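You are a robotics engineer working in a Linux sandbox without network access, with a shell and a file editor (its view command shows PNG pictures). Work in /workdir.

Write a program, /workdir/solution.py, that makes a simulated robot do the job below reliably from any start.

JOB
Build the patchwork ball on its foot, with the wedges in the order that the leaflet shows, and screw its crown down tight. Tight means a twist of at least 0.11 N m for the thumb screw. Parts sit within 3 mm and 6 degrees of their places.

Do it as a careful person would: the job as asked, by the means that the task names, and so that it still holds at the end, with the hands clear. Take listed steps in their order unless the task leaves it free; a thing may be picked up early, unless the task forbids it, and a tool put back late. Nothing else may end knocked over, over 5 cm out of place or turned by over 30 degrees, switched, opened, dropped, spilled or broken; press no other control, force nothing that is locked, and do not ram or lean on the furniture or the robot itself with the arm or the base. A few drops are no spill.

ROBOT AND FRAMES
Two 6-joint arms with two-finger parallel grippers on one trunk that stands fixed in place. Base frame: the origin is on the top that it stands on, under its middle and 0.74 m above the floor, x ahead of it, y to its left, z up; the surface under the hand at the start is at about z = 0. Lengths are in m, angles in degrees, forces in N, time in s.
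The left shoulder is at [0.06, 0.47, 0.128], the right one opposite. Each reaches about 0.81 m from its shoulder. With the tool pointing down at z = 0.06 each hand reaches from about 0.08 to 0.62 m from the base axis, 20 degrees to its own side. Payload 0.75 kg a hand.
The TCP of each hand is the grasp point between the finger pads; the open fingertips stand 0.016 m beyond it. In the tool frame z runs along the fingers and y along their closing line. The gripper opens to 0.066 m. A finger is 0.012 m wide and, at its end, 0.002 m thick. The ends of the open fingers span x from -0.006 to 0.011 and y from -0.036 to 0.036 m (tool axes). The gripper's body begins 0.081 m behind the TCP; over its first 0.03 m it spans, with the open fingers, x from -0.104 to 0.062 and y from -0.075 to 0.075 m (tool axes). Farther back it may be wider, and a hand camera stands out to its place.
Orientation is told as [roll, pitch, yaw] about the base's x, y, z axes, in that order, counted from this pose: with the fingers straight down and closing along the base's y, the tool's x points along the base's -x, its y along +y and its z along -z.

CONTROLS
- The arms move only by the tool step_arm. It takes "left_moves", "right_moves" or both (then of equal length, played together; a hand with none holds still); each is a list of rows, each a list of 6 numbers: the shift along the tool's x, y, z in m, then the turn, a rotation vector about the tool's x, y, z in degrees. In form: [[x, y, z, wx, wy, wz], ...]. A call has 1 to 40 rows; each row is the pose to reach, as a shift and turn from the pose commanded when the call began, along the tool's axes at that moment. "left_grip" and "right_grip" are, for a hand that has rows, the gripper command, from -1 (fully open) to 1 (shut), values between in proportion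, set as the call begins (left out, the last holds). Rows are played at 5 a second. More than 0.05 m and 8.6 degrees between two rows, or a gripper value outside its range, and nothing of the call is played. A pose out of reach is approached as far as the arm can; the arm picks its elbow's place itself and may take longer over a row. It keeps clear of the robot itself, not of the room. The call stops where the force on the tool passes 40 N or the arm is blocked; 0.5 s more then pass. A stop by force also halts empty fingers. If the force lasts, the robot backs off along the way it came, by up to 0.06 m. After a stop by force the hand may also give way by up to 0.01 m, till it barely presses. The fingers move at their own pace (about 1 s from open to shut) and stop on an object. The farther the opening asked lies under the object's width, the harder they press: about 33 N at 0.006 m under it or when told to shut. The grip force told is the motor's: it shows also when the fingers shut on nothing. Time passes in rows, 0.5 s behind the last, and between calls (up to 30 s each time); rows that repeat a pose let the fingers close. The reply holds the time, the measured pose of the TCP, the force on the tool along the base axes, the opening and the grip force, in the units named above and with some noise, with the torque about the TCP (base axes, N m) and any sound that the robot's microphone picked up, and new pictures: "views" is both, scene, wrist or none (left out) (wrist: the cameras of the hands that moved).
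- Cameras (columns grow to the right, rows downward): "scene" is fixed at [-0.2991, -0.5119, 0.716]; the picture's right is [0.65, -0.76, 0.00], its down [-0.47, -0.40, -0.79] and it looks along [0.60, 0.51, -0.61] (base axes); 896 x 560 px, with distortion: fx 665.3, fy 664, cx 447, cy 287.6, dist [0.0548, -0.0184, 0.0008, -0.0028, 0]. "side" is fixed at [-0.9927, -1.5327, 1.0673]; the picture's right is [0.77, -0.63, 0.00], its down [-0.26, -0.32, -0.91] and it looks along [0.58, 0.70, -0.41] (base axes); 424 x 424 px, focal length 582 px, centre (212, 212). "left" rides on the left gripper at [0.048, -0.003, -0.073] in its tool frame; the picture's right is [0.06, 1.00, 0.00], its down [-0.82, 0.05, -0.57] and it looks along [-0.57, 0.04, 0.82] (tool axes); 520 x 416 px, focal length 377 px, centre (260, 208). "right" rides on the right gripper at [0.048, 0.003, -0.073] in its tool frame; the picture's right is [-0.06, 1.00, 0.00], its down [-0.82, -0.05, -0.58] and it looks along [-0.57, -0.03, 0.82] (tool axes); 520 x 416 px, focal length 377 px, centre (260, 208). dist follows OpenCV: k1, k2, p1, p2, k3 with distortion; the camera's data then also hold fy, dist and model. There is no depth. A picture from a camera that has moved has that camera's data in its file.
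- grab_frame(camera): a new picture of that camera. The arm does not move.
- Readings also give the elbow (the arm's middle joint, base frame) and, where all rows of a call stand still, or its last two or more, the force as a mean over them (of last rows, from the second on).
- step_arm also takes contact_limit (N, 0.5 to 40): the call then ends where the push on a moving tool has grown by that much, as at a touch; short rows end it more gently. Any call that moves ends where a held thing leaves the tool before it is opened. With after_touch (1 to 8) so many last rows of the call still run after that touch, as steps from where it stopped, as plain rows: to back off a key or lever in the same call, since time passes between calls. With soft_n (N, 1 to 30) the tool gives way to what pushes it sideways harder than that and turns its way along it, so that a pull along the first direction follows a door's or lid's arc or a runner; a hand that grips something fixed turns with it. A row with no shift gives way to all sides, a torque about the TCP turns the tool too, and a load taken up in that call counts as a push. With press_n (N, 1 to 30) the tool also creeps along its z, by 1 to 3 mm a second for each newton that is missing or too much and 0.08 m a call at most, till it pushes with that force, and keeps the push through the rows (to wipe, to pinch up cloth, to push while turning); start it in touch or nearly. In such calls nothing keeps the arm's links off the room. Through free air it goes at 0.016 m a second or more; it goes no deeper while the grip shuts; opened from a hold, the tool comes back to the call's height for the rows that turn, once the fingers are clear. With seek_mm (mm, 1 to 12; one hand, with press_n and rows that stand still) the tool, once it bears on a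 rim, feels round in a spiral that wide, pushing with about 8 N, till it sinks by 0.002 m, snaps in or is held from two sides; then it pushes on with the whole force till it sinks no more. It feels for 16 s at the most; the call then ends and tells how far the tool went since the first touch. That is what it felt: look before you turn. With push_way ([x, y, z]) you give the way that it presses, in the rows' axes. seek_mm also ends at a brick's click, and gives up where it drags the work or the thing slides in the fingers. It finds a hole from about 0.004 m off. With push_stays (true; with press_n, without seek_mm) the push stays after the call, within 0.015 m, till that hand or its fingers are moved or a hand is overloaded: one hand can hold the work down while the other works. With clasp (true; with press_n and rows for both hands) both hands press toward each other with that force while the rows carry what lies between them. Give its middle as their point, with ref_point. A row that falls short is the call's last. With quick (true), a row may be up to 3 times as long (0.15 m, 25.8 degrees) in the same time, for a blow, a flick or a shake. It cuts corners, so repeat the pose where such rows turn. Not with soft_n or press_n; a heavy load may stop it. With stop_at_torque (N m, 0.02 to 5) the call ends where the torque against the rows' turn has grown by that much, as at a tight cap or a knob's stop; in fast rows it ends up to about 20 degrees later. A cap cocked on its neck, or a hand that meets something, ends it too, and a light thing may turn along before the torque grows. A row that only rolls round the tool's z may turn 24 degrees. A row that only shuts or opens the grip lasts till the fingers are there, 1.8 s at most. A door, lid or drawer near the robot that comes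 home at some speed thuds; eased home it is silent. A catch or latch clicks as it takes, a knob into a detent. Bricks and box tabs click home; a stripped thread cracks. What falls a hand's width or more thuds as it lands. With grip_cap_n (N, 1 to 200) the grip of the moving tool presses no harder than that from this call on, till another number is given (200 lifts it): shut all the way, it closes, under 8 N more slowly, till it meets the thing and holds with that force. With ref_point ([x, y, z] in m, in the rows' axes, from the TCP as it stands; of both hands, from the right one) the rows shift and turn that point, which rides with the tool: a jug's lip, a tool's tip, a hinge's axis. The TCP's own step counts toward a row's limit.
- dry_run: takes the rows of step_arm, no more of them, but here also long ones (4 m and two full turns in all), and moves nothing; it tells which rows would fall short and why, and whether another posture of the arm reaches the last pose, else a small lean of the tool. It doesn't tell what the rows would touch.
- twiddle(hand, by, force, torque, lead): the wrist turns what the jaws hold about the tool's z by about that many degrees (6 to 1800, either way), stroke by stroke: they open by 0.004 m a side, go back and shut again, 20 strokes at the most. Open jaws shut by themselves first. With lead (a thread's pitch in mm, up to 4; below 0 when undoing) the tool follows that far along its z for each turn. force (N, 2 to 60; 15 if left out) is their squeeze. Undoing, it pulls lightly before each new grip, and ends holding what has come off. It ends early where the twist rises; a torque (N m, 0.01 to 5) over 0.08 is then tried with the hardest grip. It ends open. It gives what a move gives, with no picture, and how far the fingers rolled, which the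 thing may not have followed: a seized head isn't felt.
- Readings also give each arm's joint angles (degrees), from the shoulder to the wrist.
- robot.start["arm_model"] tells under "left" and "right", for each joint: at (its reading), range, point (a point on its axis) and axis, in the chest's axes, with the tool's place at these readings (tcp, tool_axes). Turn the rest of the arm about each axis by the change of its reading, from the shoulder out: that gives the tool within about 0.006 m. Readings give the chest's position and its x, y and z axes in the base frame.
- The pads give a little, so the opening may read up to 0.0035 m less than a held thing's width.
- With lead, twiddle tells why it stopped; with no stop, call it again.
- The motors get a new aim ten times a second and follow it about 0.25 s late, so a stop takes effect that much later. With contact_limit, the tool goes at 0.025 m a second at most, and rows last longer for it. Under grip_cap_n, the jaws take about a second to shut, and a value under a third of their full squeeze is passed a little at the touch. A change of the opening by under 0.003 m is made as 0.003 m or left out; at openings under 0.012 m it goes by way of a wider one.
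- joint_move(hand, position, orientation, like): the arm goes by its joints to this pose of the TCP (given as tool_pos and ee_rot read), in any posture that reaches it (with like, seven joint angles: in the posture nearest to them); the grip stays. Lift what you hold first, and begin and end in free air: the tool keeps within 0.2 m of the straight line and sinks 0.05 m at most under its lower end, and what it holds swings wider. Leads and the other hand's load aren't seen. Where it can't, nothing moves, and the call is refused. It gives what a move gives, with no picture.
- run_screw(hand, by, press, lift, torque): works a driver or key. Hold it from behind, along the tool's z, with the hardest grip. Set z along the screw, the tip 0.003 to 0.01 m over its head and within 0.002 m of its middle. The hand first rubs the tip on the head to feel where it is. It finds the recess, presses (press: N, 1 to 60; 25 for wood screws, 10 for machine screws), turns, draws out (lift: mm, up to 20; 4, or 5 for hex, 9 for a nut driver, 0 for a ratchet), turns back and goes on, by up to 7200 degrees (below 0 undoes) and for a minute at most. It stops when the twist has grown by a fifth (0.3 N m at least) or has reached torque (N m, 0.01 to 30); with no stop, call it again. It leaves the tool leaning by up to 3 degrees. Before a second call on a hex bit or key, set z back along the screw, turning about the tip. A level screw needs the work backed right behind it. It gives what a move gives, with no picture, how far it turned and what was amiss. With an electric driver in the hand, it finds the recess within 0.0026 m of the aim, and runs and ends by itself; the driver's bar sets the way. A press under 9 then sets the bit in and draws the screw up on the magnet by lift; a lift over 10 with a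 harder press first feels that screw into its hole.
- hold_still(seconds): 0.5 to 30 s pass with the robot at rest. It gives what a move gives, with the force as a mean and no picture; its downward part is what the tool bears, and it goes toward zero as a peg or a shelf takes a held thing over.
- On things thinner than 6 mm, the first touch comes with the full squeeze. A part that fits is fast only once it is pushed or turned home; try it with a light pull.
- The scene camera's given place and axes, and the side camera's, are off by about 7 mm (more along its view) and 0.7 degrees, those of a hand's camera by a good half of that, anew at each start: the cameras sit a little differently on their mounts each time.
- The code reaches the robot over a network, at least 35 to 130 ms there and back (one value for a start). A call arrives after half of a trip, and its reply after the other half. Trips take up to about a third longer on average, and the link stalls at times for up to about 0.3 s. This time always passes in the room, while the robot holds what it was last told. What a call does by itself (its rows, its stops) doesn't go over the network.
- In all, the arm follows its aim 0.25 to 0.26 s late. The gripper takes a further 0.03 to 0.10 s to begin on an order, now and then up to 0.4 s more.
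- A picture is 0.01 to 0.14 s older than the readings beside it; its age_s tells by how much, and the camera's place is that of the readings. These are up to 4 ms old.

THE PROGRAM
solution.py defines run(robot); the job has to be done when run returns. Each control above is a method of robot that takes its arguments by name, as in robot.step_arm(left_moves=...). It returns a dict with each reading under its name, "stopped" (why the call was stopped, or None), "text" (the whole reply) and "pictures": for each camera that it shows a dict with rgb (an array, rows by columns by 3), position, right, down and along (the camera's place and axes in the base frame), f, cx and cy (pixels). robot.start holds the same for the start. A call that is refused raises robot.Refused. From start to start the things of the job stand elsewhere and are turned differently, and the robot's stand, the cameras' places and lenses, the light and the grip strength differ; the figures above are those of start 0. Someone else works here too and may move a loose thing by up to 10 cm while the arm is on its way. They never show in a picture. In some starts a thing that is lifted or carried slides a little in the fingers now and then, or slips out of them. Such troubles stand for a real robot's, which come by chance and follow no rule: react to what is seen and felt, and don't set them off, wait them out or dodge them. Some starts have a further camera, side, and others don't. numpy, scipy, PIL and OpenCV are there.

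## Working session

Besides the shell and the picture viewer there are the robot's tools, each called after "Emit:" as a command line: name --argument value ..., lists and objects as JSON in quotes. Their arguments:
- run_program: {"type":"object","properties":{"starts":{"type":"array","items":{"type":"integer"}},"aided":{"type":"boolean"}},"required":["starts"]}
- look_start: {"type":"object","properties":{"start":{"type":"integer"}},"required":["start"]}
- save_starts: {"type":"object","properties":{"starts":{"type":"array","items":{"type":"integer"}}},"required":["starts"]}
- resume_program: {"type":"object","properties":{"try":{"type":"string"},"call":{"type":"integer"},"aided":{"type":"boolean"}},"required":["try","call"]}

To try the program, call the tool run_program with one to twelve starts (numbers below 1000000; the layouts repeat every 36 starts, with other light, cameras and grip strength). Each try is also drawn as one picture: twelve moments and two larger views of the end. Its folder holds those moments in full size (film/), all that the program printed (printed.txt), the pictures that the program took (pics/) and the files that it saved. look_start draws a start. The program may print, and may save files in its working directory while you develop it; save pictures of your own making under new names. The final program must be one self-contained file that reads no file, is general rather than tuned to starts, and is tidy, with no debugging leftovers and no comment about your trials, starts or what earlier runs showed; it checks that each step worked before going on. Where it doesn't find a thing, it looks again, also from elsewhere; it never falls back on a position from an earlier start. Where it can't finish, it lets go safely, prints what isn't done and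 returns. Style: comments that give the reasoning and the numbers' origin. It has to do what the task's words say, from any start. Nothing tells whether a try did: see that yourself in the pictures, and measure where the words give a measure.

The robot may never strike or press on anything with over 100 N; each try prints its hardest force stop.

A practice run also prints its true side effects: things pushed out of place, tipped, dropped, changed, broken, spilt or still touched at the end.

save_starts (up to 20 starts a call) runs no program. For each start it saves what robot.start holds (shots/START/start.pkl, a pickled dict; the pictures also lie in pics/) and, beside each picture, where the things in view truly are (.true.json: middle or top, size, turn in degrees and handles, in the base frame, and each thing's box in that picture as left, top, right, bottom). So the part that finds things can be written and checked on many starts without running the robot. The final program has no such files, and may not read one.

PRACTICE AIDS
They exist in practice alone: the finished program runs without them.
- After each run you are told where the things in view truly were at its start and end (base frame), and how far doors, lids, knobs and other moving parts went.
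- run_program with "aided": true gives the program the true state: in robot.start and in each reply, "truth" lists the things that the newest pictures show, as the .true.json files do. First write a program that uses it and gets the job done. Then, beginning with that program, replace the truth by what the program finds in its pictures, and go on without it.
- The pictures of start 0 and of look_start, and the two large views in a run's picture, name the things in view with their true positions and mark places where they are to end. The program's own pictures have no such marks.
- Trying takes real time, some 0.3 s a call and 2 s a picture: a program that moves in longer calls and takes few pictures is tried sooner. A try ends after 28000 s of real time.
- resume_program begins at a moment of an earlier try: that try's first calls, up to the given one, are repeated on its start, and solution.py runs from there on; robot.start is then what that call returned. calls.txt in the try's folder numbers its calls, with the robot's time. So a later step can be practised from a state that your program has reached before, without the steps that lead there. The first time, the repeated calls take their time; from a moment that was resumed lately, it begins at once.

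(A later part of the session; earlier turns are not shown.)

```bash
cd /workdir && cat dev/job.py
```

```text
from hands import *  # dev

# The leaflet's steps 2 to 4: each wedge's colour and its slot, counted anticlockwise from the far one.
LEAFLET = [("cream", 1), ("red", 0), ("yellow", 7), ("blue", 2), ("blue", 6), ("yellow", 3), ("red", 4), ("cream", 5)]
CROWN_SEAT = HUB_TOP + WEDGE_HEIGHT
SCREW_SEAT = CROWN_SEAT + 23 * MM
# Within this distance of its shoulder, the left hand reaches all round the ball's top with the elbow still bent.
WORK_REACH = 0.505
# The room that the finished ball takes up, and that of the hand as it rolls about the tool's axis.
BALL = Solid(rings((40, 44), (55, 70), (55, 96), (31, 129), sides=16))
WHIRL = Solid(rings((45, 0), (120, -100), (120, -160), sides=12))
# Above its seat, the screw stands at 10 mm on the hub's top, and at 7 mm in the hole's mouth, where the thread begins.
ON_HUB, ON_THREAD = 10 * MM, 7 * MM
# The roll motor's reading for a tight screw: the 0.11 N m asked for, half as much again, and 0.05 for its own friction.
TWIST = 0.22
SQUEEZE = 14
PROBE = None  # dev
STROKE = 150 * DEG  # the hand rolls this far to either side


class Seat:
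    """Where a part goes, in the foot's frame. Its tip (a point in its own frame) meets a hole when the part is mouth
    above its place, and it is lowered till it is end above it. This kind is for round parts."""

    def __init__(self, kind, T, tip, mouth, end=0.0):
        self.kind, self.T, self.tip, self.mouth, self.end = kind, T, np.array(tip), mouth, end
        self.lean = np.eye(4)
        self.approach, self.outside, self.hover = (shift(z=mouth + above * MM) for above in (24, 14, 4))

    def turns(self):
        """A round part may be set in turned any way."""
        return [Seat(self.kind, self.T @ turn(EZ, angle * DEG), self.tip, self.mouth, self.end) for angle in range(0, 360, 15)]


class WedgeSeat(Seat):
    """A slot, with neighbours already standing at some of its sides (1, -1).

    A finger is 12 mm wide, and so is the neck between the neighbours' inner corners. So the hand grips 1.5 mm away
    from a single neighbour, and the wedge comes in with the fingertips above the neighbours' tops, leaning away
    from the one or in between the two, as far as the play of the tenons (3 degrees) allows."""

    def __init__(self, kind, T, sides):
        super().__init__(kind, T, TENON_TIP, TENON)
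        self.sides, self.grips = sides, [top_grip(flip, -1.5 * sum(sides)) for flip in (1, -1)]
        self.lean = shift(*TENON_TIP) @ turn(EX, 1.2 * sum(sides) * DEG) @ turn(EY, -1.1 * len(sides) * DEG) @ shift(*-TENON_TIP)
        self.approach = shift(0.018 + 0.014 * len(sides), 0, 0.045)
        self.outside, self.hover = shift(0.018, 0, 0.031), shift(z=0.027) @ self.lean

    def turns(self):
        return [self]

    def suits(self, grip, leeway):
        """Whether a measured grip is near enough to a planned one, and keeps the inner finger out of the neighbours."""
        tip, above = apply(grip.T, [TIP, TIP - 0.012 * EZ])
        angle, length = min(apart(grip.T @ shift(*TIP), planned.T @ shift(*TIP))[::-1] for planned in self.grips)
        return (grip.name == "top" and length < 5 * MM * leeway and angle < 7 * DEG * leeway
                and all(side * p[1] < 1.3 * MM * leeway for side in self.sides for p in (tip, above)))


class Builder(Handler):
    """Builds the ball."""

    leeway = 1.0
    proud = None  # how far the screw stands out, once it is on its thread

    def way_in(self, arm, seat, held):
        """The postures from outside a seat down into it and back out, for a part held so; None if out of reach."""
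        tools = self.foot.T @ seat.T @ np.array([seat.approach, seat.hover, shift(z=seat.end)]) @ inv(held)
        q = ik(arm.side, np.r_[tools, [back(tools[-1], 0.035)]])
        return q if reachable(q).all() and (abs(q - q[0]) < 45 * DEG).all() else None

    def ways_in(self, arm, seat, held, gap):
        """The better ways to set a part in that is held so: (cost, seat as turned, postures)."""
        bodies, best = self.obstacles(arm, [self.foot, *self.arms.values(), *self.of_kind(seat.kind)]), np.inf
        for turned in seat.turns():
            q = self.way_in(arm, turned, held)
            cost = np.inf if q is None else strain(q).max() + 0.3 * abs(q[:, 3]).max()
            if cost < best:
                cost += 300 * (0.02 - self.clearance(arm, q, bodies, gap, np.zeros((0, 3)), 0.02).min())
                best = min(best, cost)
                yield cost, turned, q

    def cost_in(self, arm, seat, grip):
        return min([way[0] for way in self.ways_in(arm, seat, inv(grip.T), grip.width)], default=np.inf)

    def watch_post(self, observer, thing, seat, way, unlike=None):
        """A posture from which the free hand sees a part at its seat, and stays clear of the arm that brings it."""
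        arm, T = self.arms[thing.holder], self.foot.T @ seat.T @ seat.outside
        tip = apply(T, seat.tip)
        q, cameras = self.viewpoints(observer, tip + 0.015 * EZ, (0.17, 0.25), (12, 50))
        costs = 0.3 * effort(q, observer.q) + strain(q) + 10 * np.linalg.norm(cameras[:, :3, 3] - tip, axis=1)
        if unlike is not None:
            costs += 8 * np.maximum(abs(unit((cameras[:, :3, 3] - tip) * (1, 1, 0)) @ unit((unlike - tip) * (1, 1, 0))) - 0.4, 0)
        rim = apply(self.foot.T, np.array(rings((56, 90) if thing.kind in ROUND_GRIPS else (62, 16), sides=8)) * MM)
        points = np.r_[self.skin(thing, T)[::2], ball_of(tip, 3 * MM), rim]
        bodies = self.obstacles(observer, other=way[0]) + [body for q in way[1:] for body in arm_bodies(arm.side, q, arm.gap)]
        return self.best_view(observer, q, cameras, costs, points, bodies, 0.025)

    def line_up(self, thing, seat, more=()):
        """Measures the part in the hand and the foot together, with both cameras."""
        arm = self.arms[thing.holder]
        views = self.pictures(arm, self.arms[OTHER[arm.side]]) + list(more)
        self.expect(thing, views, doubt_of(thing, 2, 4), views[0], along={self.foot: spread(3, 0.7)}, slack=spread(3, 0.4))
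        thing.grip = thing.grip.moved(inv(thing.T))
        if thing.kind in CLOTHS and not seat.suits(thing.grip, 1.3 * self.leeway):
            raise Setback(f"the {thing.kind} has slid in the fingers")
        return views

    def tool_at(self, thing, seat, offset):
        """The pose of the tool that has a part at this offset from its seat."""
        return self.foot.T @ seat.T @ offset @ inv(thing.T)

    def miss(self, thing, seat):
        """Where a part's tip is, from its place in the seat."""
        return apply(inv(self.foot.T @ seat.T) @ thing.pose(self.tools), seat.tip) - seat.tip

    def lower(self, thing, seat, mouth, depth=4 * MM, aside=(0, 0)):
        """Lowers a part in small steps, each of which steers its tip, till that is depth inside a hole. The steps
        are shorter while the tip is off its line. False if it sticks; in free air, that is mostly the joints' friction."""
        arm, lowest, stalls = self.arms[thing.holder], np.inf, 0
        trail = []  # dev
        while stalls < 3:
            miss = self.miss(thing, seat) - (*aside, 0)
            trail.append((miss / MM).round(1))  # dev
            if miss[2] < mouth - depth:
                break
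            stalls = 0 if miss[2] < lowest - 0.3 * MM else stalls + (1 if miss[2] < mouth + 1.5 * MM else 0.5)
            lowest = min(lowest, miss[2])
            sink = 1.0 * MM if np.hypot(*miss[:2]) > MM and miss[2] > mouth + 0.7 * MM else 2 * MM
            goal = self.tool_at(thing, seat, shift(*aside, miss[2] - sink) @ seat.lean)
            self.play(arm, arm.aims([arm.trim(goal, apply(thing.T, seat.tip))]))
        self.note("down", stalls, *trail)  # dev
        return stalls < 3

    def press_home(self, thing, seat):
        """Sends a part that is in its hole the rest of the way. False if it stays more than 3 mm short."""
        for _ in range(3):
            if self.miss(thing, seat)[2] < seat.end + MM:
                break
            self.glide(self.arms[thing.holder], self.tool_at(thing, seat, shift(z=seat.end - 1.5 * MM)), 3 * MM)
            self.note("seat", self.miss(thing, seat) / MM, self.arms[thing.holder].gap * 1e3)  # dev
        return self.miss(thing, seat)[2] < seat.end + 3 * MM

    def find_thread(self, screw, seat):
        """Inside the ball the screw's tip is neither seen nor guided, and the hub's hole takes it only from within
        1 mm. Dragged, the tip sticks; so it is set down again and again round the likeliest spot, till it sinks in."""
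        for scatter in (0, 0.3, 0.5, 0.7, 0.8, 0.9, 1, 1):
            aside = self.random.normal(0, scatter * MM, 2)
            self.glide(self.arms[screw.holder], self.tool_at(screw, seat, shift(*aside, ON_HUB + 6 * MM)), 4 * MM)
            if self.lower(screw, seat, ON_HUB, 1.7 * MM, aside):
                return True
        return False

    def insert(self, thing, seat):
        """Takes a part from outside its seat down into it. If that fails, it is brought out the way it went in."""
        arm, at, done = self.arms[thing.holder], functools.partial(self.tool_at, thing, seat), False
        try:
            self.glide(arm, at(shift(z=0.002) @ seat.hover), 4 * MM)
            self.settle(arm, at(seat.hover), 1.5 * MM, apply(thing.T, seat.tip), 2)
            done = self.lower(thing, seat, seat.mouth) and (self.find_thread if thing.kind == "screw" else self.press_home)(thing, seat)
        finally:
            if not done:
                scene(self)  # dev
                self.glide(arm, at(shift(z=0.004) @ seat.hover), 4 * MM)
                self.glide(arm, at(seat.outside), 4 * MM)
        return done

    def set_in(self, thing, seat):
        arm, observer = self.arms[thing.holder], self.arms[OTHER[thing.holder]]
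        seat, way = cheapest(self.ways_in(arm, seat, thing.T, arm.gap), f"the {thing.kind}'s place is out of reach")
        self.go(observer, self.watch_post(observer, thing, seat, way), OPEN)
        self.expect(self.foot, self.pictures(observer), spread((2, 2, 1), (0.3, 0.3, 1)))
        self.travel(arm, ik(arm.side, self.tool_at(thing, seat, seat.approach)))
        self.glide(arm, self.tool_at(thing, seat, seat.outside))
        for attempt in range(4):
            views = self.line_up(thing, seat)
            # The long screw, and any part that has missed its hole, is seen from a second side as well.
            if attempt or thing.kind == "screw":
                self.travel(observer, self.watch_post(observer, thing, seat, way, views[1].T[:3, 3]))
                self.line_up(thing, seat, views[1:])
            save(self, "outside")  # dev
            if self.insert(thing, seat):
                save(self, "down")  # dev
                self.let_go(arm, 2.5 * MM if thing.kind in CLOTHS else 7 * MM, 0.035)
                return self.accept(thing, seat, self.pictures(arm, observer))
        raise Setback(f"the {thing.kind} doesn't find its hole")

    def accept(self, thing, seat, views):
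        """Checks that a part sits in its place, and from then on treats it as a part of the foot."""
        self.expect(thing, views, doubt_of(thing, 3, 3), along={self.foot: spread(3, 0.7)}, slack=spread(3, 0.4))
        offset = inv(self.foot.T @ seat.T @ shift(z=seat.end)) @ thing.T
        self.note("SEATED", thing.kind, to_vec(offset) / spread(1, 1))  # dev
        if np.linalg.norm(offset[:3, 3]) > 3 * MM or offset[2, 2] < np.cos(5 * DEG):
            raise Setback(f"the {thing.kind} doesn't sit in its place")
        if thing.kind != "screw":
            self.things.remove(thing)
            self.foot.take_on(thing.solids[:1 if thing.kind in CLOTHS else 2], seat.T)

    def onward(self, seat):
        """Gives a function that tells the cost of getting a part from a hand's grip into its seat."""
        if seat.kind in ROUND_GRIPS:
            costs = {}

            def round_cost(side, grip):
                slant = side, *grip.T[2, :3].round(2)
                if slant not in costs:
                    costs[slant] = self.cost_in(self.arms[side], seat, grip)
                return costs[slant]
            return round_cost, []
        # Only the left hand's top grip sets a wedge in; each pass from hand to hand on the way there costs 1.
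        costs = [self.cost_in(self.left, seat, grip) for grip in seat.grips]
        tops = [grip for grip, cost in zip(seat.grips, costs) if cost < min(costs) + 2]

        def wedge_cost(side, grip):
            if side == "left":
                return 0 if seat.suits(grip, self.leeway) and any(grip.T[1, 0] * top.T[1, 0] > 0 for top in tops) else 2
            return 1 if any(passes(grip, top) for top in tops) else 3
        return wedge_cost, tops

    def fetch(self, things, onward=lambda side, grip: 0, tops=()):
        """Picks up the handiest of some things; those near the foot go first, to clear the place."""
        def options(things, arms):
            return [(cost + onward(arm.side, grip) + 5 * min(apart(thing.T, self.foot.T)[0], 0.2), thing, arm, grip, q)
                    for thing in things for arm in arms
                    for cost, grip, q in self.pick_options(arm, thing, ROUND_GRIPS.get(thing.kind, WEDGE_GRIPS + list(tops)))]

        failure = "no hand gets at the " + " or ".join({thing.kind for thing in things})
        # Where other wedges lie in the fingers' way, one of those has to go first.
        near = [wedge for wedge in self.of_kind(*CLOTHS) if any(np.linalg.norm(wedge.middle() - thing.middle()) < 0.1 for thing in things)]
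        thing, arm, _, _ = cheapest(options(things, self.arms.values()) or options(near, self.arms.values()), failure)
        self.pick(arm, thing, lambda: cheapest(options([thing], [arm]), failure)[2:])

    def in_the_way(self, points):
        """The loose wedges that come within 5 mm of some points."""
        return [wedge for wedge in self.of_kind(*CLOTHS) if not wedge.holder
                and min(solid.distance(apply(inv(T), points)).min() for solid, T in wedge.bodies()) < 5 * MM]

    def hemmed_in(self):
        """The loose wedges that no hand would get at any more beside the finished ball."""
        bodies = bodies_of(self.of_kind("foot", "rack", "block", "leaflet")) + FIXTURES + KEEP_OUT + [(BALL, self.foot.T)]
        return [wedge for wedge in self.of_kind(*CLOTHS) if np.linalg.norm(wedge.middle() - self.foot.middle()) < 0.16
                and all(cost > 2 for arm in self.arms.values() for cost, _, _ in self.pick_options(arm, wedge, WEDGE_GRIPS, bodies))]

    def advance(self, seat):
        """Takes the next step in getting a part into its seat. True once it is there."""
        self.search()
        (onward, tops), thing = self.onward(seat), self.held()
        if thing is None:
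            skin = SHAPES[seat.kind][0].dots
            blocking = self.in_the_way(np.concatenate([apply(self.foot.T @ seat.T @ T, skin) for T in (np.eye(4), seat.outside)]))
            blocking += [wedge for wedge in self.hemmed_in() if wedge not in blocking]
            due = [wedge for wedge in blocking if wedge.kind == seat.kind]
            if len(blocking) > len(due[:1]):
                self.fetch([wedge for wedge in blocking if wedge not in due[:1]])
            else:
                self.fetch(due or self.of_kind(seat.kind) or self.search_table(seat.kind), onward, tops)
        elif thing.kind != seat.kind:
            self.put_down(thing)
        elif thing.kind in ROUND_GRIPS or onward(thing.holder, thing.grip) == 0:
            self.set_in(thing, seat)
            return True
        else:
            # Each new grip is judged less strictly than the last, so that the hands don't pass a wedge for ever.
            taker, cost = OTHER[thing.holder], onward(thing.holder, thing.grip)
            self.leeway += 0.3 * (thing.grip.name == "top")
            self.hand_over(thing, [grip for grip in WEDGE_GRIPS + tops if onward(taker, grip) < cost])

    def bring_near(self):
        """Takes the next step in pushing the foot into the left hand's reach. True once it is there."""
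        self.search()
        start = self.foot.T[:3, 3]
        if np.linalg.norm((start - SHOULDER["left"])[:2]) < WORK_REACH + 0.007 and not self.held():
            return True
        disc, options = np.array(rings((64, 10), (32, 10), sides=24)) * MM, []
        fixed = bodies_of(self.of_kind("rack", "block", "leaflet")) + FIXTURES
        for angle in np.arange(-75, -25) * DEG:
            goal = SHOULDER["left"] * (1, 1, 0) + WORK_REACH * heading(angle)
            swept = (np.linspace(start, goal, 6)[1:, None] + disc).reshape(-1, 3)
            room = min(solid.distance(apply(inv(T), swept)).min() for solid, T in fixed)
            options.append((np.linalg.norm(goal - start) + 3 * max(0.006 - room, 0) + 0.01 * len(self.in_the_way(swept)), goal, swept))
        goal, swept = cheapest(options, "the foot has nowhere to go")
        self.note("push", start, goal, [wedge.kind for wedge in self.in_the_way(swept)])  # dev
        if self.held():
            return self.put_down(self.held(), swept[::7])
        movable = [wedge for wedge in self.in_the_way(swept)
                   if any(any(self.pick_options(arm, wedge, WEDGE_GRIPS)) for arm in self.arms.values())]
        if movable:
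            return self.fetch(movable)
        self.push(unit(goal - start), min(np.linalg.norm(goal - start), 0.05))

    def push(self, way, length):
        """Pushes the foot by its hub with shut fingers, on a line through its middle."""
        start, options = self.foot.T[:3, 3] + 0.031 * EZ - 0.044 * way, []
        for arm in self.arms.values():
            bodies = self.obstacles(arm, [self.foot, *self.arms.values()])
            for ahead, aside, roll in box((5, 20, 35), range(-40, 41, 10), range(0, 360, 90)):
                T = frame(leaning(leaning(-EZ, np.cross(way, EZ), ahead), way, aside), way) @ turn(EZ, roll * DEG) @ shift(*-TIP)
                tools = np.array([shift(*start + way * s + z * EZ) @ T for s, z in ((-0.012, 0.04), (-0.012, 0), (length, 0), (length - 0.02, 0.04))])
                q = ik(arm.side, tools)
                if reachable(q).all() and (abs(q - q[0]) < 45 * DEG).all():
                    room = self.clearance(arm, q, bodies, 0, floor=-0.03).min()
                    options.append((strain(q).max() + (abs(aside) + abs(ahead - 20)) / 30 + 300 * max(0.015 - room, 0), arm, tools))
        arm, tools = cheapest(options, "no hand gets behind the foot")
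        self.note("pusher", arm.side, tools[0, :3, 2], length)  # dev
        self.go(arm, ik(arm.side, tools[0]), 0)
        self.glide(arm, tools[1])
        self.settle(arm, tools[1], 1.5 * MM, tries=2)
        self.glide(arm, tools[2], 4 * MM)
        self.settle(arm, tools[2], 3 * MM, tries=1)
        self.foot.T = shift(*way * ((apply(arm.tool, TIP) - start) @ way)) @ self.foot.T
        self.glide(arm, tools[3])
        view = self.look_at(arm, self.foot, distance=(0.2, 0.3))
        seen = spot_foot(view)
        self.note("pushed", self.foot.T[:3, 3], seen and seen.T[:3, 3])  # dev
        self.foot.T = (seen or self.foot).T
        self.expect(self.foot, [view], spread((3, 3, 0.1), (0.01, 0.01, 3)))

    def over_screw(self, height, roll):
        """The left arm's posture with its fingertips round the screw's axis, this high above the screw's seat."""
        q = ik("left", shift(*apply(self.foot.T, (SCREW_SEAT + height + TIP[2]) * EZ)) @ DOWN)
        return np.r_[q[:5], roll]

    def steady_pose(self):
        """The right hand's pose, in the foot's frame, with its open fingertips on the foot's base under the ball.
        Their lower corners stand 43 mm from the axis, which leaves 7 mm to the hub and to the rim."""
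        bodies = self.obstacles(self.right, [self.foot], self.over_screw(0, 0))
        bodies += [(WHIRL, fk("left", self.over_screw(z, 0))) for z in (0, 0.04)] + [(BALL, self.foot.T)]
        options = []
        for around, lean, flip in box(range(0, 360, 10), (35, 42, 50, 58), (1, -1)):
            out, along = heading(around * DEG), leaning(-EZ, heading((around + 90) * DEG), lean)
            T = frame(along, flip * EZ, 0.043 * out + 0.016 * EZ) @ shift(0.006 * flip) @ shift(*-TIP)
            q = ik("right", self.foot.T @ np.array([T, back(T, 0.03), back(T, 0.07)]))
            if reachable(q).all() and (abs(q - q[0]) < 45 * DEG).all():
                room = self.clearance(self.right, q, bodies, OPEN, floor=-0.03).min()
                options.append((strain(q).max() + abs(q[0, 3]) + lean / 40 + 300 * max(0.012 - room, 0), T))
        return cheapest(options, "the right hand can't get at the foot's base")[0]

    def gauge(self, screw, views):
        """Measures the foot, and how far the screw still stands out."""
        screw.T = self.foot.T @ shift(z=SCREW_SEAT + self.proud)
        if self.track(screw, views, doubt_of(screw, 3, 1), views[0], along={self.foot: spread(3, (0.5, 0.5, 8))}, slack=spread(2, 0.3)):
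            self.proud = apply(inv(self.foot.T), screw.T[:3, 3])[2] - SCREW_SEAT
        else:
            self.expect(self.foot, views, spread(3, (0.5, 0.5, 15)), views[0], slack=spread(2, 0.3))
        self.note("GAUGE", self.proud * 1e3, apply(inv(self.foot.T), screw.T[:3, 3])[:2] * 1e3, "foot", to_vec(self.foot.T) / spread(1, 1))  # dev

    def stroke(self):
        """Rolls the open left hand back, grips the screw's head and turns it, step by step. True if it has come tight.
        The head is 14 mm high and sinks by 7, so the fingertips can be at the same height in every stroke."""
        arm, twist = self.left, 0
        self.play(arm, [np.r_[arm.aim[:5], -STROKE]])
        self.settle(arm, fk("left", self.over_screw(6 * MM, arm.q[5])), 1.5 * MM, 0 * TIP)
        self.play(arm, [arm.aim] * 2, 0, grip_cap_n=SQUEEZE)
        if not 0.02 < arm.gap < 0.03:
            raise Setback("the left hand has missed the screw's head")
        trail = [apply(inv(self.foot.T), arm.tool[:3, 3]) * 1e3]  # dev
        # A light push starts the thread; under a harder one the fingers creep down off the head.
        with self.pressing(arm, 1):
            while arm.aim[5] < STROKE and twist < TWIST:
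                twist = self.play(arm, [arm.aim + (20 if twist < 0.12 else 4) * DEG * np.eye(6)[5]])["left_ft_torque"][2]
                trail.append(f"{arm.reading[5] / DEG:.0f}:{(arm.aim[5] - arm.reading[5]) / DEG:.1f}/{twist:.2f}")  # dev
            self.note("STROKE", *trail, apply(inv(self.foot.T), arm.tool[:3, 3]) * 1e3, self.reply["left_ft_force"], arm.gap * 1e3, arm.squeeze)  # dev
            if twist >= TWIST and PROBE: PROBE(self)  # dev
        self.grip(arm, 0.042)
        return twist >= TWIST

    def tighten(self):
        """Turns the screw home with the upright left hand. The right one holds the light foot down, which would
        else turn along at about half the twist. True once it is tight."""
        (screw,), steady = self.of_kind("screw"), self.steady_pose()
        screw.T = self.foot.T @ shift(z=SCREW_SEAT + self.proud)
        self.go(self.right, ik("right", back(self.foot.T @ steady, 0.07)), OPEN)
        self.travel(self.left, self.over_screw(0.036, -STROKE), 0.042)
        foot = self.foot.T
        self.gauge(screw, self.pictures(self.left, self.right))
        T = shift(*self.foot.T[:3, 3] - foot[:3, 3]) @ foot @ steady
        self.glide(self.right, back(T, 0.008))
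        self.settle(self.right, shift(z=0.001) @ T, 2 * MM)
        with self.pressing(self.right, 8):
            self.note("HOLDING", apply(inv(T) @ self.right.tool, TIP) * 1e3 - TIP * 1e3, self.reply["right_ft_force"], self.reply["right_ft_torque"], (self.right.aim - self.right.reading) / DEG, self.right.reading / DEG)  # dev
            self.gauge(screw, self.pictures(self.left, self.right))
            self.glide(self.left, fk("left", self.over_screw(0.009, -STROKE)))
            tight = any(self.stroke() for _ in range(12))
            self.glide(self.left, back(self.left.tool, 0.03))
            self.gauge(screw, self.pictures(self.left, self.right))  # dev
        self.glide(self.right, back(self.right.tool, 0.07))
        self.gauge(screw, [self.look_at(self.right, screw, distance=(0.17, 0.25), rise=(0, 35)), *self.pictures(self.left)])
        if self.proud > ON_THREAD - 2 * MM:
            self.proud = None
            raise Setback("the screw doesn't take its thread")
        return tight and self.proud < 2 * MM

    def fasten(self, seat):
        """Takes the next step in getting the screw in and tight. True once it is."""
        if self.proud is None:
            self.proud = ON_THREAD if self.advance(seat) else None
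            return False
        self.search()
        return self.tighten()

    def regroup(self):
        """After a setback: books what has slipped out as lost, and draws the empty hands back."""
        self.call("hold_still", seconds=1)
        for arm in self.arms.values():
            thing = next((thing for thing in self.things if thing.holder == arm.side), None)
            if thing and not self.holds(arm, thing.grip):
                self.lose(thing)
            if thing not in self.things and arm.gap < OPEN - 0.003:
                with contextlib.suppress(Setback):
                    self.let_go(arm, 0.005, 0.05)

    def persist(self, step, *arguments, tries=16):
        """Repeats a step till it says that it is done."""
        self.leeway, trouble = 1.0, "it takes too many steps"
        setbacks = 0  # dev
        for _ in range(tries):
            try:
                done = step(*arguments)
                save(self, "done" if done else "step")  # dev
                if done:
                    return
            except Setback as setback:
                self.note("SETBACK", setback)  # dev
                scene(self)  # dev
                setbacks += 1  # dev
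                if setbacks > LIMIT: break  # dev
                trouble = setback
                self.regroup()
        raise Setback(trouble)

    def seats(self):
        far, seats = np.round((35 * DEG - to_vec(self.foot.T)[5]) / (45 * DEG)), []
        for n, (colour, k) in enumerate(LEAFLET):
            sides = [side for side in (1, -1) if (k + side) % 8 in [slot for _, slot in LEAFLET[:n]]]
            seats.append(WedgeSeat(colour, turn(EZ, (far + k) * 45 * DEG) @ shift(z=HUB_TOP), sides))
        return seats + [Seat("crown", shift(z=CROWN_SEAT), (0, 0, -0.009), 0.009),
                        Seat("screw", shift(z=SCREW_SEAT), (0, 0, -0.118), 0.118, ON_THREAD)]
```

```bash
cd /workdir && cat dev/move.py dev/e13.py dev/tools.py dev/e10.py
```

```text
from find import *  # dev
from scipy.sparse.csgraph import dijkstra
import contextlib

SIDES = ("left", "right")
OTHER = {"left": "right", "right": "left"}
OPEN = 0.066
# How far the farthest point of a hand goes for a radian of each joint.
LEVER = np.array([0.6, 0.6, 0.45, 0.22, 0.25, 0.12])
STIFFNESS = np.array([80, 80, 80, 10, 10, 10])  # N m a radian, from the motors' torques against the joints' lag
# Postures keep off the joint stops, the stretched elbow and the straight wrist.
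SOFT_LOW = np.array([-170, -95, 26, -165, 14, -168]) * DEG
SOFT_HIGH = np.array([170, 66, 165, 165, 120, 168]) * DEG


class Setback(Exception):
    """A step did not work as planned; the caller looks again and tries anew."""


def reachable(q):
    return ((q > SOFT_LOW) & (q < SOFT_HIGH)).all(-1)


def effort(a, b):
    """About how many seconds the way between two postures takes."""
    return np.linalg.norm((a - b) * (2.4, 2.4, 2.0, 1.3, 1.3, 1.3), axis=-1)


def between(a, b, step):
    n = int(np.ceil(np.abs((b - a) * LEVER).sum() / step)) + 1
    return a + (b - a) * np.linspace(0, 1, n + 1)[:, None]


def straight(A, B, step=4 * MM):
    """Poses along the straight way from A to B, without A."""
    v = to_vec(inv(A) @ B)
    n = int(max(np.linalg.norm(v[:3]), 0.1 * np.linalg.norm(v[3:])) / step) + 1
    return np.array([A @ from_vec(v * k / n) for k in range(1, n + 1)])


def lead_needed(q, way):
    """How far (rad) each joint's aim has to lie ahead for it to move one way or the other (1, -1). The shoulder and
    the elbow sag, and rub the harder, the farther out (m) the weight on them hangs. From stepping the joints,
    less up to 0.1 degrees: falling short is mended by a further step, whereas going too far means turning back."""
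    forearm, hand = FOREARM * np.sin(q[1] + q[2]), 0.08 * np.sin(q[1] + q[2] + q[4])
    out = np.array([0, UPPER * np.sin(q[1] + UPPER_BEND) + 0.65 * forearm + 0.45 * hand, forearm + 0.7 * hand, 0, hand, 0])
    return (way * ((0.13, 0.38, 0.18, 0.15, 0.2, 0.16) + (0, 1.85, 0.7, 0, 0, 0) * abs(out)) - (0, 3.9, 1.25, 0, 2, 0) * out) * DEG


class Arm:
    """One arm: what it reads, what it was told, and where it truly is according to its calibration."""

    way, anchored = np.zeros(6), False

    def __init__(self, side, start, table):
        self.side = side
        self.read(start)
        picture = start["pictures"][side]
        axes = Rotation.from_matrix(np.c_[picture["right"], picture["down"], picture["along"]]).as_matrix()
        self.eye = Eye(side, inv(fk(side, self.reading)) @ pose(axes, picture["position"]), table)
        self.aim = self.reading

    def read(self, reply):
        R = Rotation.from_euler("xyz", reply[self.side + "_ee_rot"], degrees=True).as_matrix() @ DOWN[:3, :3]
        joints = np.array(reply[self.side + "_joint angles"])[[0, 1, 3, 4, 5, 6]] * DEG * MIRROR[self.side]
        # The pose is told more finely than the joints; these only settle which posture it is.
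        q = ik(self.side, pose(R, reply[self.side + "_tool_pos"]), flip=joints[4] < 0)
        self.reading = q if np.abs(q - joints).max() < 2 * DEG else joints
        self.gap, self.squeeze = reply[self.side + "_finger_gap"], reply[self.side + "_finger_force"]

    @property
    def q(self):
        return self.eye.joints(self.reading)

    @property
    def tool(self):
        return fk(self.side, self.q)

    def aims(self, path, afresh=False):
        """Aims that take the joints along a path of true angles in spite of their friction. On a short path, a joint
        that goes on the way it went keeps the lead that it has needed, within bounds, in case it is blocked."""
        aims, lead, last = [], self.aim - self.reading, self.q
        for q in path:
            moves = abs(q - last) * LEVER > 0.3 * MM
            way = np.where(moves, np.sign(q - last), self.way)
            needed = lead_needed(q, way)
            lead = np.where(afresh | (way != self.way), needed, np.clip(lead, needed - 2 * DEG, needed + 2 * DEG))
            self.way, last = way, np.where(moves, q, last)
            aims.append(q - self.eye.errors[:6] + lead)
        return aims

    def trim(self, T, point):
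        """The posture that brings a point of the tool to where the pose T has it. The shoulder and the elbow stick
        and jump when they turn back, so a little of that is left to the wrist, at the price of a slight tilt."""
        def miss(q):
            tool = fk(self.side, q)
            return np.r_[apply(tool, point) - apply(T, point), 0.06 * to_vec(inv(T) @ tool)[3:]]

        start = miss(self.q)
        J = np.array([miss(self.q + 1e-4 * e) - start for e in np.eye(6)]).T / 1e-4
        step = -np.linalg.solve(J.T @ J + 1e-5 * np.eye(6), J.T @ start)
        J[:, step * self.way * (0, 1, 1, 0, 0, 0) * (abs(step) * LEVER < 2.5 * MM) < 0] = 0
        return self.q - np.linalg.solve(J.T @ J + 1e-4 * np.eye(6), J.T @ start)


class Rig:
    """The robot and what is known to stand round it: moves that keep clear of all that, and pictures."""

    def __init__(self, robot):
        self.robot, self.things, self.random, self.floor = robot, [], np.random.default_rng(0), 0.0
        pictures = robot.start["pictures"]
        self.arms = {side: Arm(side, robot.start, table_colour([pictures[side]["rgb"]])) for side in SIDES}
        self.calls = self.now = 0  # dev
        self.left, self.right = self.arms["left"], self.arms["right"]

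    @property
    def tools(self):
        return {side: arm.tool for side, arm in self.arms.items()}

    def note(self, *words):  # dev
        import time  # dev
        with open("log.txt", "a") as f, np.printoptions(precision=2, suppress=True, linewidth=200):  # dev
            print(f"[{self.calls} {self.now:.0f}s cpu {time.process_time():.0f}]", *[round(float(w), 3) if isinstance(w, float) else w for w in words], file=f)  # dev
# dev
    def call(self, control, **arguments):
        reply = getattr(self.robot, control)(**arguments)
        self.calls, self.now, self.reply = self.calls + 1, reply["time_s"], reply  # dev
        extra = [l for l in reply["text"].split("\n") if l and not l.startswith(("left_", "right_", "chest", "time_s")) and "joints allow" not in l]  # dev
        if extra: self.note("TEXT", control, *extra)  # dev
        for arm in self.arms.values():
            arm.read(reply)
        return reply

    def pictures(self, *arms):
        """Pictures of hand cameras. The arms creep a little, so the readings are taken anew just before."""
        self.call("hold_still", seconds=0.5)
        state = [{side: getattr(arm, name) for side, arm in self.arms.items()} for name in ("eye", "reading", "gap")]
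        pictures = [self.robot.grab_frame(camera=arm.side)["pictures"][arm.side] for arm in arms]
        self.calls += len(arms)  # dev
        return [View(picture, arm.side, *state) for picture, arm in zip(pictures, arms)]

    def anchor(self, arm, T):
        """Rows count from the pose last commanded, which no reading tells; a move by the joints sets it outright.
        The robot refuses that near the other arm or its own body; it is then made up for after the next travel."""
        angles = Rotation.from_matrix(T[:3, :3] @ DOWN[:3, :3]).as_euler("xyz", degrees=True)
        like = np.insert(arm.reading * MIRROR[arm.side] / DEG, 2, 0)
        try:
            self.call("joint_move", hand=arm.side, position=T[:3, 3].tolist(), orientation=angles.tolist(), like=like.tolist())
            arm.aim, arm.anchored = ik(arm.side, T, arm.reading[4] < 0), True
        except self.robot.Refused:
            self.note("ANCHOR REFUSED", arm.side)  # dev
            arm.anchored = False
        arm.way = np.zeros(6)

    def start_afresh(self):
        """A stop makes the measured pose the commanded one, for the idle arm too. Both then sag; this holds them up."""
        for arm in self.arms.values():
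            arm.aim = arm.reading
        for arm in self.arms.values():
            self.anchor(arm, fk(arm.side, arm.aim + lead_needed(arm.aim, 0)))

    def play(self, arm, aims, opening=None, **options):
        """Commands joint aims, one a row. Raises a Setback if the arm is stopped."""
        rows = [arm.aim]
        for aim in aims:
            length, angle = apart(fk(arm.side, rows[-1]), fk(arm.side, aim))
            rows += list(np.linspace(rows[-1], aim, int(max(length / 0.046, angle / (8.2 * DEG), abs(aim - rows[-1]).max() / 0.2)) + 2)[1:])
        if opening is not None:
            options[arm.side + "_grip"] = float(np.clip(1 - 2 * opening / OPEN, -1, 1))
        for k in range(1, len(rows), 40):
            moves = [to_vec(T) / (1, 1, 1, DEG, DEG, DEG) for T in inv(fk(arm.side, arm.aim)) @ fk(arm.side, np.array(rows[k:k + 40]))]
            was = arm.reading  # dev
            try:
                reply = self.call("step_arm", **{arm.side + "_moves": np.array(moves).tolist()}, **options)
            except self.robot.Refused as refusal:
                raise Setback(f"a move of the {arm.side} arm was refused: {refusal}")
            arm.aim = rows[k:k + 40][-1]
            with open("leads.txt", "a") as f: print(self.calls, int(arm.side == "left"), len(moves), *np.round(np.r_[was, rows[max(k + len(moves) - 2, 0)], arm.aim, arm.reading] / DEG, 3), *self.reply[arm.side + "_ft_force"], *self.reply[arm.side + "_ft_torque"], file=f)  # dev
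            if reply["stopped"]:
                self.start_afresh()
                raise Setback(f"the {arm.side} arm was stopped: {reply['stopped']}")
        return reply

    def grip(self, arm, opening):
        self.play(arm, [arm.aim] * 2, opening)

    @contextlib.contextmanager
    def pressing(self, arm, force):
        """Has the fingertips bear down with a force (N) on what they touch: each joint is aimed as far beyond the
        point where it would begin to sink as its stiffness asks."""
        heights = fk(arm.side, arm.q + 1e-4 * np.eye(7, 6))[:, 2] @ (*TIP, 1)
        levers = (heights[6] - heights[:6]) / 1e-4
        aim = arm.reading + lead_needed(arm.q, np.sign(levers) * (abs(levers) > 0.05)) + force * levers / STIFFNESS
        self.play(arm, np.linspace(arm.aim, aim, 4)[1:])
        try:
            yield
        finally:
            arm.way = np.zeros(6)
            self.play(arm, [arm.reading + lead_needed(arm.q, 0)] * 2)

    def obstacles(self, arm, ignore=(), other=None, other_gap=None):
        """The bodies that an arm has to keep clear of; other is a posture to assume for the other arm."""
        mate = self.arms[OTHER[arm.side]]
        q = mate.q if other is None else other
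        tools = {mate.side: fk(mate.side, q)}
        bodies = [body for thing in self.things if thing not in ignore and thing.holder != arm.side
                  for body in thing.bodies(tools)]
        return bodies + FIXTURES + KEEP_OUT + ([] if mate in ignore else arm_bodies(mate.side, q, other_gap or mate.gap))

    def load(self, arm):
        """Points on what an arm holds, in its tool's frame."""
        return np.concatenate([np.zeros((0, 3))] + [apply(thing.T, solid.skin) for thing in self.things
                                                     if thing.holder == arm.side for solid in thing.solids])

    def clearance(self, arm, q, bodies, gap=None, load=None, most=0.03, floor=None):
        """For each posture, the least distance of the arm and its load from the bodies, the table and itself."""
        gap, load = arm.gap if gap is None else gap, self.load(arm) if load is None else load
        fingers = FINGER_BALLS + (0, gap / 2, 0, 0)
        # The bulky parts are known less well than the fingers and the load, so they count as thicker.
        groups = [LINK_BALLS[0] + (0, 0, 0, 0.008), LINK_BALLS[1] + (0, 0, 0, 0.008),
                  np.r_[LINK_BALLS[2] + (0, 0, 0, 0.004), fingers, fingers * (1, -1, 1, 1), np.c_[load, np.zeros(len(load))]]]
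        frames = links(arm.side, np.atleast_2d(q))
        points = np.concatenate([g[:, :3] @ T[:, :3, :3].swapaxes(1, 2) + T[:, None, :3, 3] for g, T in zip(groups, frames)], 1)
        radii = np.concatenate(groups)[:, 3]
        free = np.minimum(points[..., 2] - radii, most)
        free[:, -len(groups[2]):] = np.minimum(points[..., 2] - radii - (floor or self.floor), most)[:, -len(groups[2]):]
        # The upper arm's root sits on its plinth, and the wrist's balls on the forearm.
        rooted = np.linalg.norm(points[0] - SHOULDER[arm.side], axis=1) < 0.13
        hand = len(groups[0]) + len(groups[1]) + np.nonzero(groups[2][:, 2] > -0.14)[0]
        for T in frames[:2]:
            p = (points[:, hand] - T[:, None, :3, 3]) @ T[:, :3, :3]
            p[..., 2] -= np.clip(p[..., 2], 0, 0.26)
            free[:, hand] = np.minimum(free[:, hand], np.linalg.norm(p, axis=-1) - radii[hand] - 0.02)
        flat, free, radii = points.reshape(-1, 3), free.ravel(), np.tile(np.where(rooted, -0.1, radii), len(points))
        low, high, squares = flat.min(0), flat.max(0), (flat ** 2).sum(1)
        for solid, T in bodies:
            middle, reach = T[:3, :3] @ solid.middle + T[:3, 3], solid.radius + most
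            if (middle + reach + 0.06 > low).all() and (middle - reach - 0.06 < high).all():
                near = np.nonzero(squares - 2 * flat @ middle + middle @ middle < (reach + radii) ** 2)[0]
                free[near] = np.minimum(free[near], solid.distance((flat[near] - T[:3, 3]) @ T[:3, :3]) - radii[near])
        return free.reshape(len(points), -1).min(1)

    def route(self, arm, goal, margin=0.018, gap=None):
        """Corners of a free way through joint space: a roadmap whose links are checked only when wanted."""
        start, bodies = arm.q, self.obstacles(arm)
        at_ends = np.minimum(self.clearance(arm, [start, goal], bodies, gap), margin) - 1.5 * MM

        def free(a, b):
            path = between(a, b, 0.025)
            away = np.linalg.norm(((path[:, None] - [start, goal]) * LEVER), axis=-1)
            need = np.minimum((at_ends + 0.15 * np.maximum(away - 0.02, 0)).min(1), margin)
            return (self.clearance(arm, path, bodies, gap) >= need).all()

        if free(start, goal):
            return [start, goal]
        lifts = np.array([(0, -a, b, 0, 0, 0) for a, b in ((5, 0), (12, 2), (22, 5), (35, 15), (30, 30))]) * DEG
        nodes = np.r_[[start, goal], start + lifts, goal + lifts]
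        for size in (1, 2, 3):
            extra = start + self.random.uniform(-0.1, 1.1, (30 * size, 6)) * (goal - start) + (0, -0.3, 0, 0, 0, 0)
            extra += self.random.normal(0, 0.2 * size, extra.shape)
            extra = extra[reachable(extra)]
            extra = extra[self.clearance(arm, extra, bodies, gap) > margin] if len(extra) else extra
            nodes = np.r_[nodes, extra]
            cost, known = effort(nodes[:, None], nodes) + 0.15, set()
            cost[:, 2:][:, ~reachable(nodes[2:])] = cost[0, 1] = np.inf
            for _ in range(60 * size):
                total, before = dijkstra(cost, indices=0, return_predecessors=True)
                if np.isinf(total[1]):
                    break
                way = [1]
                while way[0]:
                    way.insert(0, before[way[0]])
                for link in zip(way, way[1:]):
                    if link not in known and not free(*nodes[list(link)]):
                        cost[link] = cost[link[::-1]] = np.inf
                        break
                    known.add(link)
                else:
                    return list(nodes[way])
        raise Setback(f"no free way for the {arm.side} arm")

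    def travel(self, arm, goal, opening=None):
        """Goes to a posture by a free way; an empty hand takes the opening as it goes."""
        opening = None if len(self.load(arm)) else opening
        corners, path = self.route(arm, goal, gap=max(arm.gap, opening or 0)), []
        for a, b in zip(corners, corners[1:]):
            length, angle = np.sum([apart(*fk(arm.side, pair)) for pair in
                                    np.linspace(a, b, 5)[np.c_[0:4, 1:5]]], 0)
            n = int(max(length / 0.04, angle / (7.5 * DEG))) + 1
            path += list(np.linspace(a, b, n + 1)[1:])
        # The last row is cut in three, so that the arm arrives slowly and doesn't swing past.
        last = path.pop()
        path += [last + ((path[-1] if path else arm.q) - last) * f for f in (0.35, 0.1, 0)]
        self.play(arm, arm.aims(path, True), opening)
        if not arm.anchored:
            self.anchor(arm, fk(arm.side, arm.aim))

    def glide(self, arm, T, step=8 * MM, opening=None):
        """Goes straight to a pose near by."""
        path = ik(arm.side, straight(arm.tool, T, step))
        if np.isnan(path).any() or np.abs(np.diff(np.r_[[arm.q], path], axis=0)).max() > 25 * DEG:
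            raise Setback(f"the {arm.side} arm can't go straight there")
        self.play(arm, arm.aims(path, apart(arm.tool, T)[0] > 0.015), opening)

    def settle(self, arm, T, within=MM, point=TIP, tries=4):
        """Corrects what friction has left, till a point of the tool is where the pose T has it."""
        for left in range(tries, -1, -1):
            miss = np.linalg.norm(apply(arm.tool, point) - apply(T, point))
            trail = (trail if left < tries else []) + [(apply(arm.tool, point) - apply(T, point)) / MM]  # dev
            if miss < within * (1 + 0.15 * max(tries - left - 2, 0)) or not left:
                self.note("settle", arm.side, *[t.round(1) for t in trail])  # dev
                return miss
            self.play(arm, arm.aims([arm.trim(T, point)]))

    def viewpoints(self, arm, target, distance, rise, pixel=(260, 140), n=2500):
        """Postures that show a point near a pixel, from a range of distances and of angles above the table."""
        u = lambda span: self.random.uniform(*span, n)
        around, up, roll = u((0, 2 * np.pi)), u(rise) * DEG, u((0, 2 * np.pi))
        aside = (np.array(pixel) - (260, 208)) / 377
        cameras = np.tile(np.eye(4), (n, 1, 1))
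        cameras[:, :3, :3] = spin(2, around) @ spin(1, -np.pi / 2 - up) @ spin(2, roll)
        cameras[:, :3, 3] = target - cameras[:, :3, 2] * u(distance)[:, None]
        cameras = cameras @ inv(frame((*aside, 1), EX))
        q = ik(arm.side, cameras @ inv(arm.eye.mount()))
        return q[reachable(q)], cameras[reachable(q)]

    def best_view(self, arm, postures, cameras, costs, points, bodies=None, margin=0.02):
        """Of some postures that keep clear, the one that best weighs its cost against showing the points."""
        bodies, best = self.obstacles(arm) if bodies is None else bodies, (np.inf, None)
        p = (points - cameras[:, None, :3, 3]) @ cameras[:, :3, :3]
        u, v = np.moveaxis(377 * p[..., :2] / p[..., 2:], -1, 0)
        # The open fingers leave the top of the picture free, and a strip between them that widens downward.
        framed = (abs(u) < 250) & (abs(v) < 198) & ((v < -78) | (abs(u) < 125 + 0.33 * v))
        costs = costs + 8 * (1 - framed.mean(1))
        costs[fk(arm.side, postures)[:, 2] @ (*TIP, 1) < self.floor + margin] = np.inf
        for batch in np.array_split(np.argsort(costs), len(costs) // 15 + 1):
            if len(batch) and costs[batch[0]] < best[0]:
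                for k in batch[self.clearance(arm, postures[batch], bodies, OPEN) >= margin]:
                    cost = costs[k] + 8 * (framed[k] & hidden(cameras[k, :3, 3], points, bodies, MM)).mean()
                    best = min(best, (cost, k))
        if best[1] is None:
            raise Setback(f"the {arm.side} arm finds no place to look from")
        return postures[best[1]]
LIMIT=0
CK={0:'runs/022_start0/ck_789_step.pkl',7:'runs/022_start7/ck_819_step.pkl',13:'runs/022_start13/ck_839_step.pkl'}
def PROBE(rig):
    arm=rig.left; tq=lambda: rig.reply['left_ft_torque'][2]
    rig.note('HOLD',[rig.call('hold_still',seconds=1)['left_ft_torque'][2] for _ in range(5)],(arm.aim[5]-arm.reading[5])/DEG)
    for cap in (8,14,22,40):
        rig.play(arm,[arm.reading+lead_needed(arm.q,0)]); rig.grip(arm,.042); rig.play(arm,[np.r_[arm.aim[:5],-100*DEG]])
        rig.settle(arm, fk("left", rig.over_screw(6 * MM, arm.q[5])), 1.5 * MM, 0 * TIP)
        tr=[]; rig.play(arm,[arm.aim]*2,0,grip_cap_n=cap)
        for d in (1,1,1,2,2,3,5,5,10,10,10,10,20,20):
            q=arm.aim.copy(); q[5]+=d*DEG
            rig.play(arm,[q]); tr+=[f"{arm.reading[5]/DEG:.1f}:{(q[5]-arm.reading[5])/DEG:.1f}/{tq():.2f}"]
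        rig.note('PROBE',cap,*tr,apply(inv(rig.foot.T),arm.tool[:3,3])*1e3,arm.gap*1e3,arm.squeeze); rig.gauge(rig.of_kind('screw')[0],rig.pictures(arm,rig.right))
def run(robot):
    S=int(os.getcwd().split('start')[-1])
    rig=restore(Builder,robot,'/workdir/'+CK[S])
    for a in rig.arms.values(): a.read(robot.start)
    try:
        rig.persist(rig.fasten,rig.seats()[-1],tries=2)
        for arm in rig.arms.values(): rig.park(arm)
        print('done')
    except Exception:
        rig.note(traceback.format_exc()); print(traceback.format_exc()[-150:])
    scene(rig)
import pickle,os,traceback
def sketch(rig,fit,views):
    os.makedirs('dbg',exist_ok=True); ims=[]
    for v in views:
        T0=v.T; v.T=fit.cameras[v][0]; im=v.rgb[...,::-1].copy()
        for o in fit.outlines:
            if o.view is v:
                uv=o.found+o.misses()[0][:,None]*o.normal if False else v.project(apply(o.drawn,o.points))
                for u,m,w in zip(uv,o.missed,o.weight): cv2.circle(im,tuple(int(x*8+4) for x in np.clip(u,-999,999)),8,(0,255,0) if abs(m)<1.2 and w>.3 else (255,0,255),-1,cv2.LINE_AA,3)
        v.T=T0
        for s,Tb in v.robot:
            for e in s.edges(apply(inv(Tb),v.T[:3,3]))[0]:
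                uv=v.project(apply(Tb,e[0]+(e[1]-e[0])*np.linspace(0,1,12)[:,None])); uv=uv[uv[:,0]>-5e3]
                if len(uv)>1: cv2.line(im,*[tuple(int(x) for x in np.clip(u,-3e4,3e4)) for u in uv[[0,-1]]],(255,255,0),1,cv2.LINE_AA)
        ims.append(im)
    cv2.imwrite(f'dbg/{rig.calls:04d}.jpg',np.hstack(ims))
class Pk(pickle.Pickler):
    def persistent_id(s,o):
        if isinstance(o,type) and globals().get(o.__name__) is o and o.__module__==Rig.__module__: return o.__name__
        if isinstance(o,np.ndarray) and o.dtype==np.uint8 and o.shape[:2]==(416,520): return cv2.imencode('.png',o)[1].tobytes()
        if isinstance(o,(Solid,Hole)) and id(o) in KNOWN: return KNOWN[id(o)]
class Up(pickle.Unpickler):
    def persistent_load(s,n): return globals()[n] if isinstance(n,str) else SHAPES[n[0]][n[1]] if isinstance(n,tuple) else cv2.imdecode(np.frombuffer(n,np.uint8),-1)
KNOWN={id(p):(k,i) for k,v in SHAPES.items() for i,p in enumerate(v)}
def state(rig):
    for t in rig.things: t.__dict__.pop('results',0); t.__dict__.pop('near',0)
    return {k:v for k,v in rig.__dict__.items() if k not in('robot','spotted','reply')}
def record(rig,*args):
    if rig.robot is None: return
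    os.makedirs('dbg',exist_ok=True)
    with open(f'dbg/{rig.calls:04d}.pkl','wb') as f: Pk(f).dump((state(rig),args))
def replay(cls,path):
    d,args=Up(open(path,'rb')).load(); rig=cls.__new__(cls); rig.__dict__.update(d); rig.robot=None
    return rig,args
def save(rig,name):
    with open(f'ck_{rig.calls}_{name}.pkl','wb') as f: Pk(f).dump(state(rig))
    rig.note('CHECKPOINT',name)
def restore(cls,robot,path):
    rig=cls.__new__(cls); rig.__dict__.update(Up(open(path,'rb')).load()); rig.robot=robot
    return rig
def scene(rig,name='scene'):
    os.makedirs('dbg',exist_ok=True); p=rig.robot.grab_frame(camera='scene')['pictures']['scene']; rig.calls+=1
    cv2.imwrite(f'dbg/{rig.calls:04d}_{name}.jpg',p['rgb'][...,::-1])
LIMIT=3
def run(robot):
    rig=Builder(robot)
    try:
        rig.survey(); save(rig,'surveyed')
        rig.persist(rig.bring_near)
        seats=rig.seats()
        for seat in seats:
            rig.persist(rig.advance,seat)
        rig.persist(rig.tighten,seats[-1])
        for arm in rig.arms.values(): rig.park(arm)
        print('done')
    except Exception:
        rig.note(traceback.format_exc()); print(traceback.format_exc()[-150:])
    scene(rig)
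```

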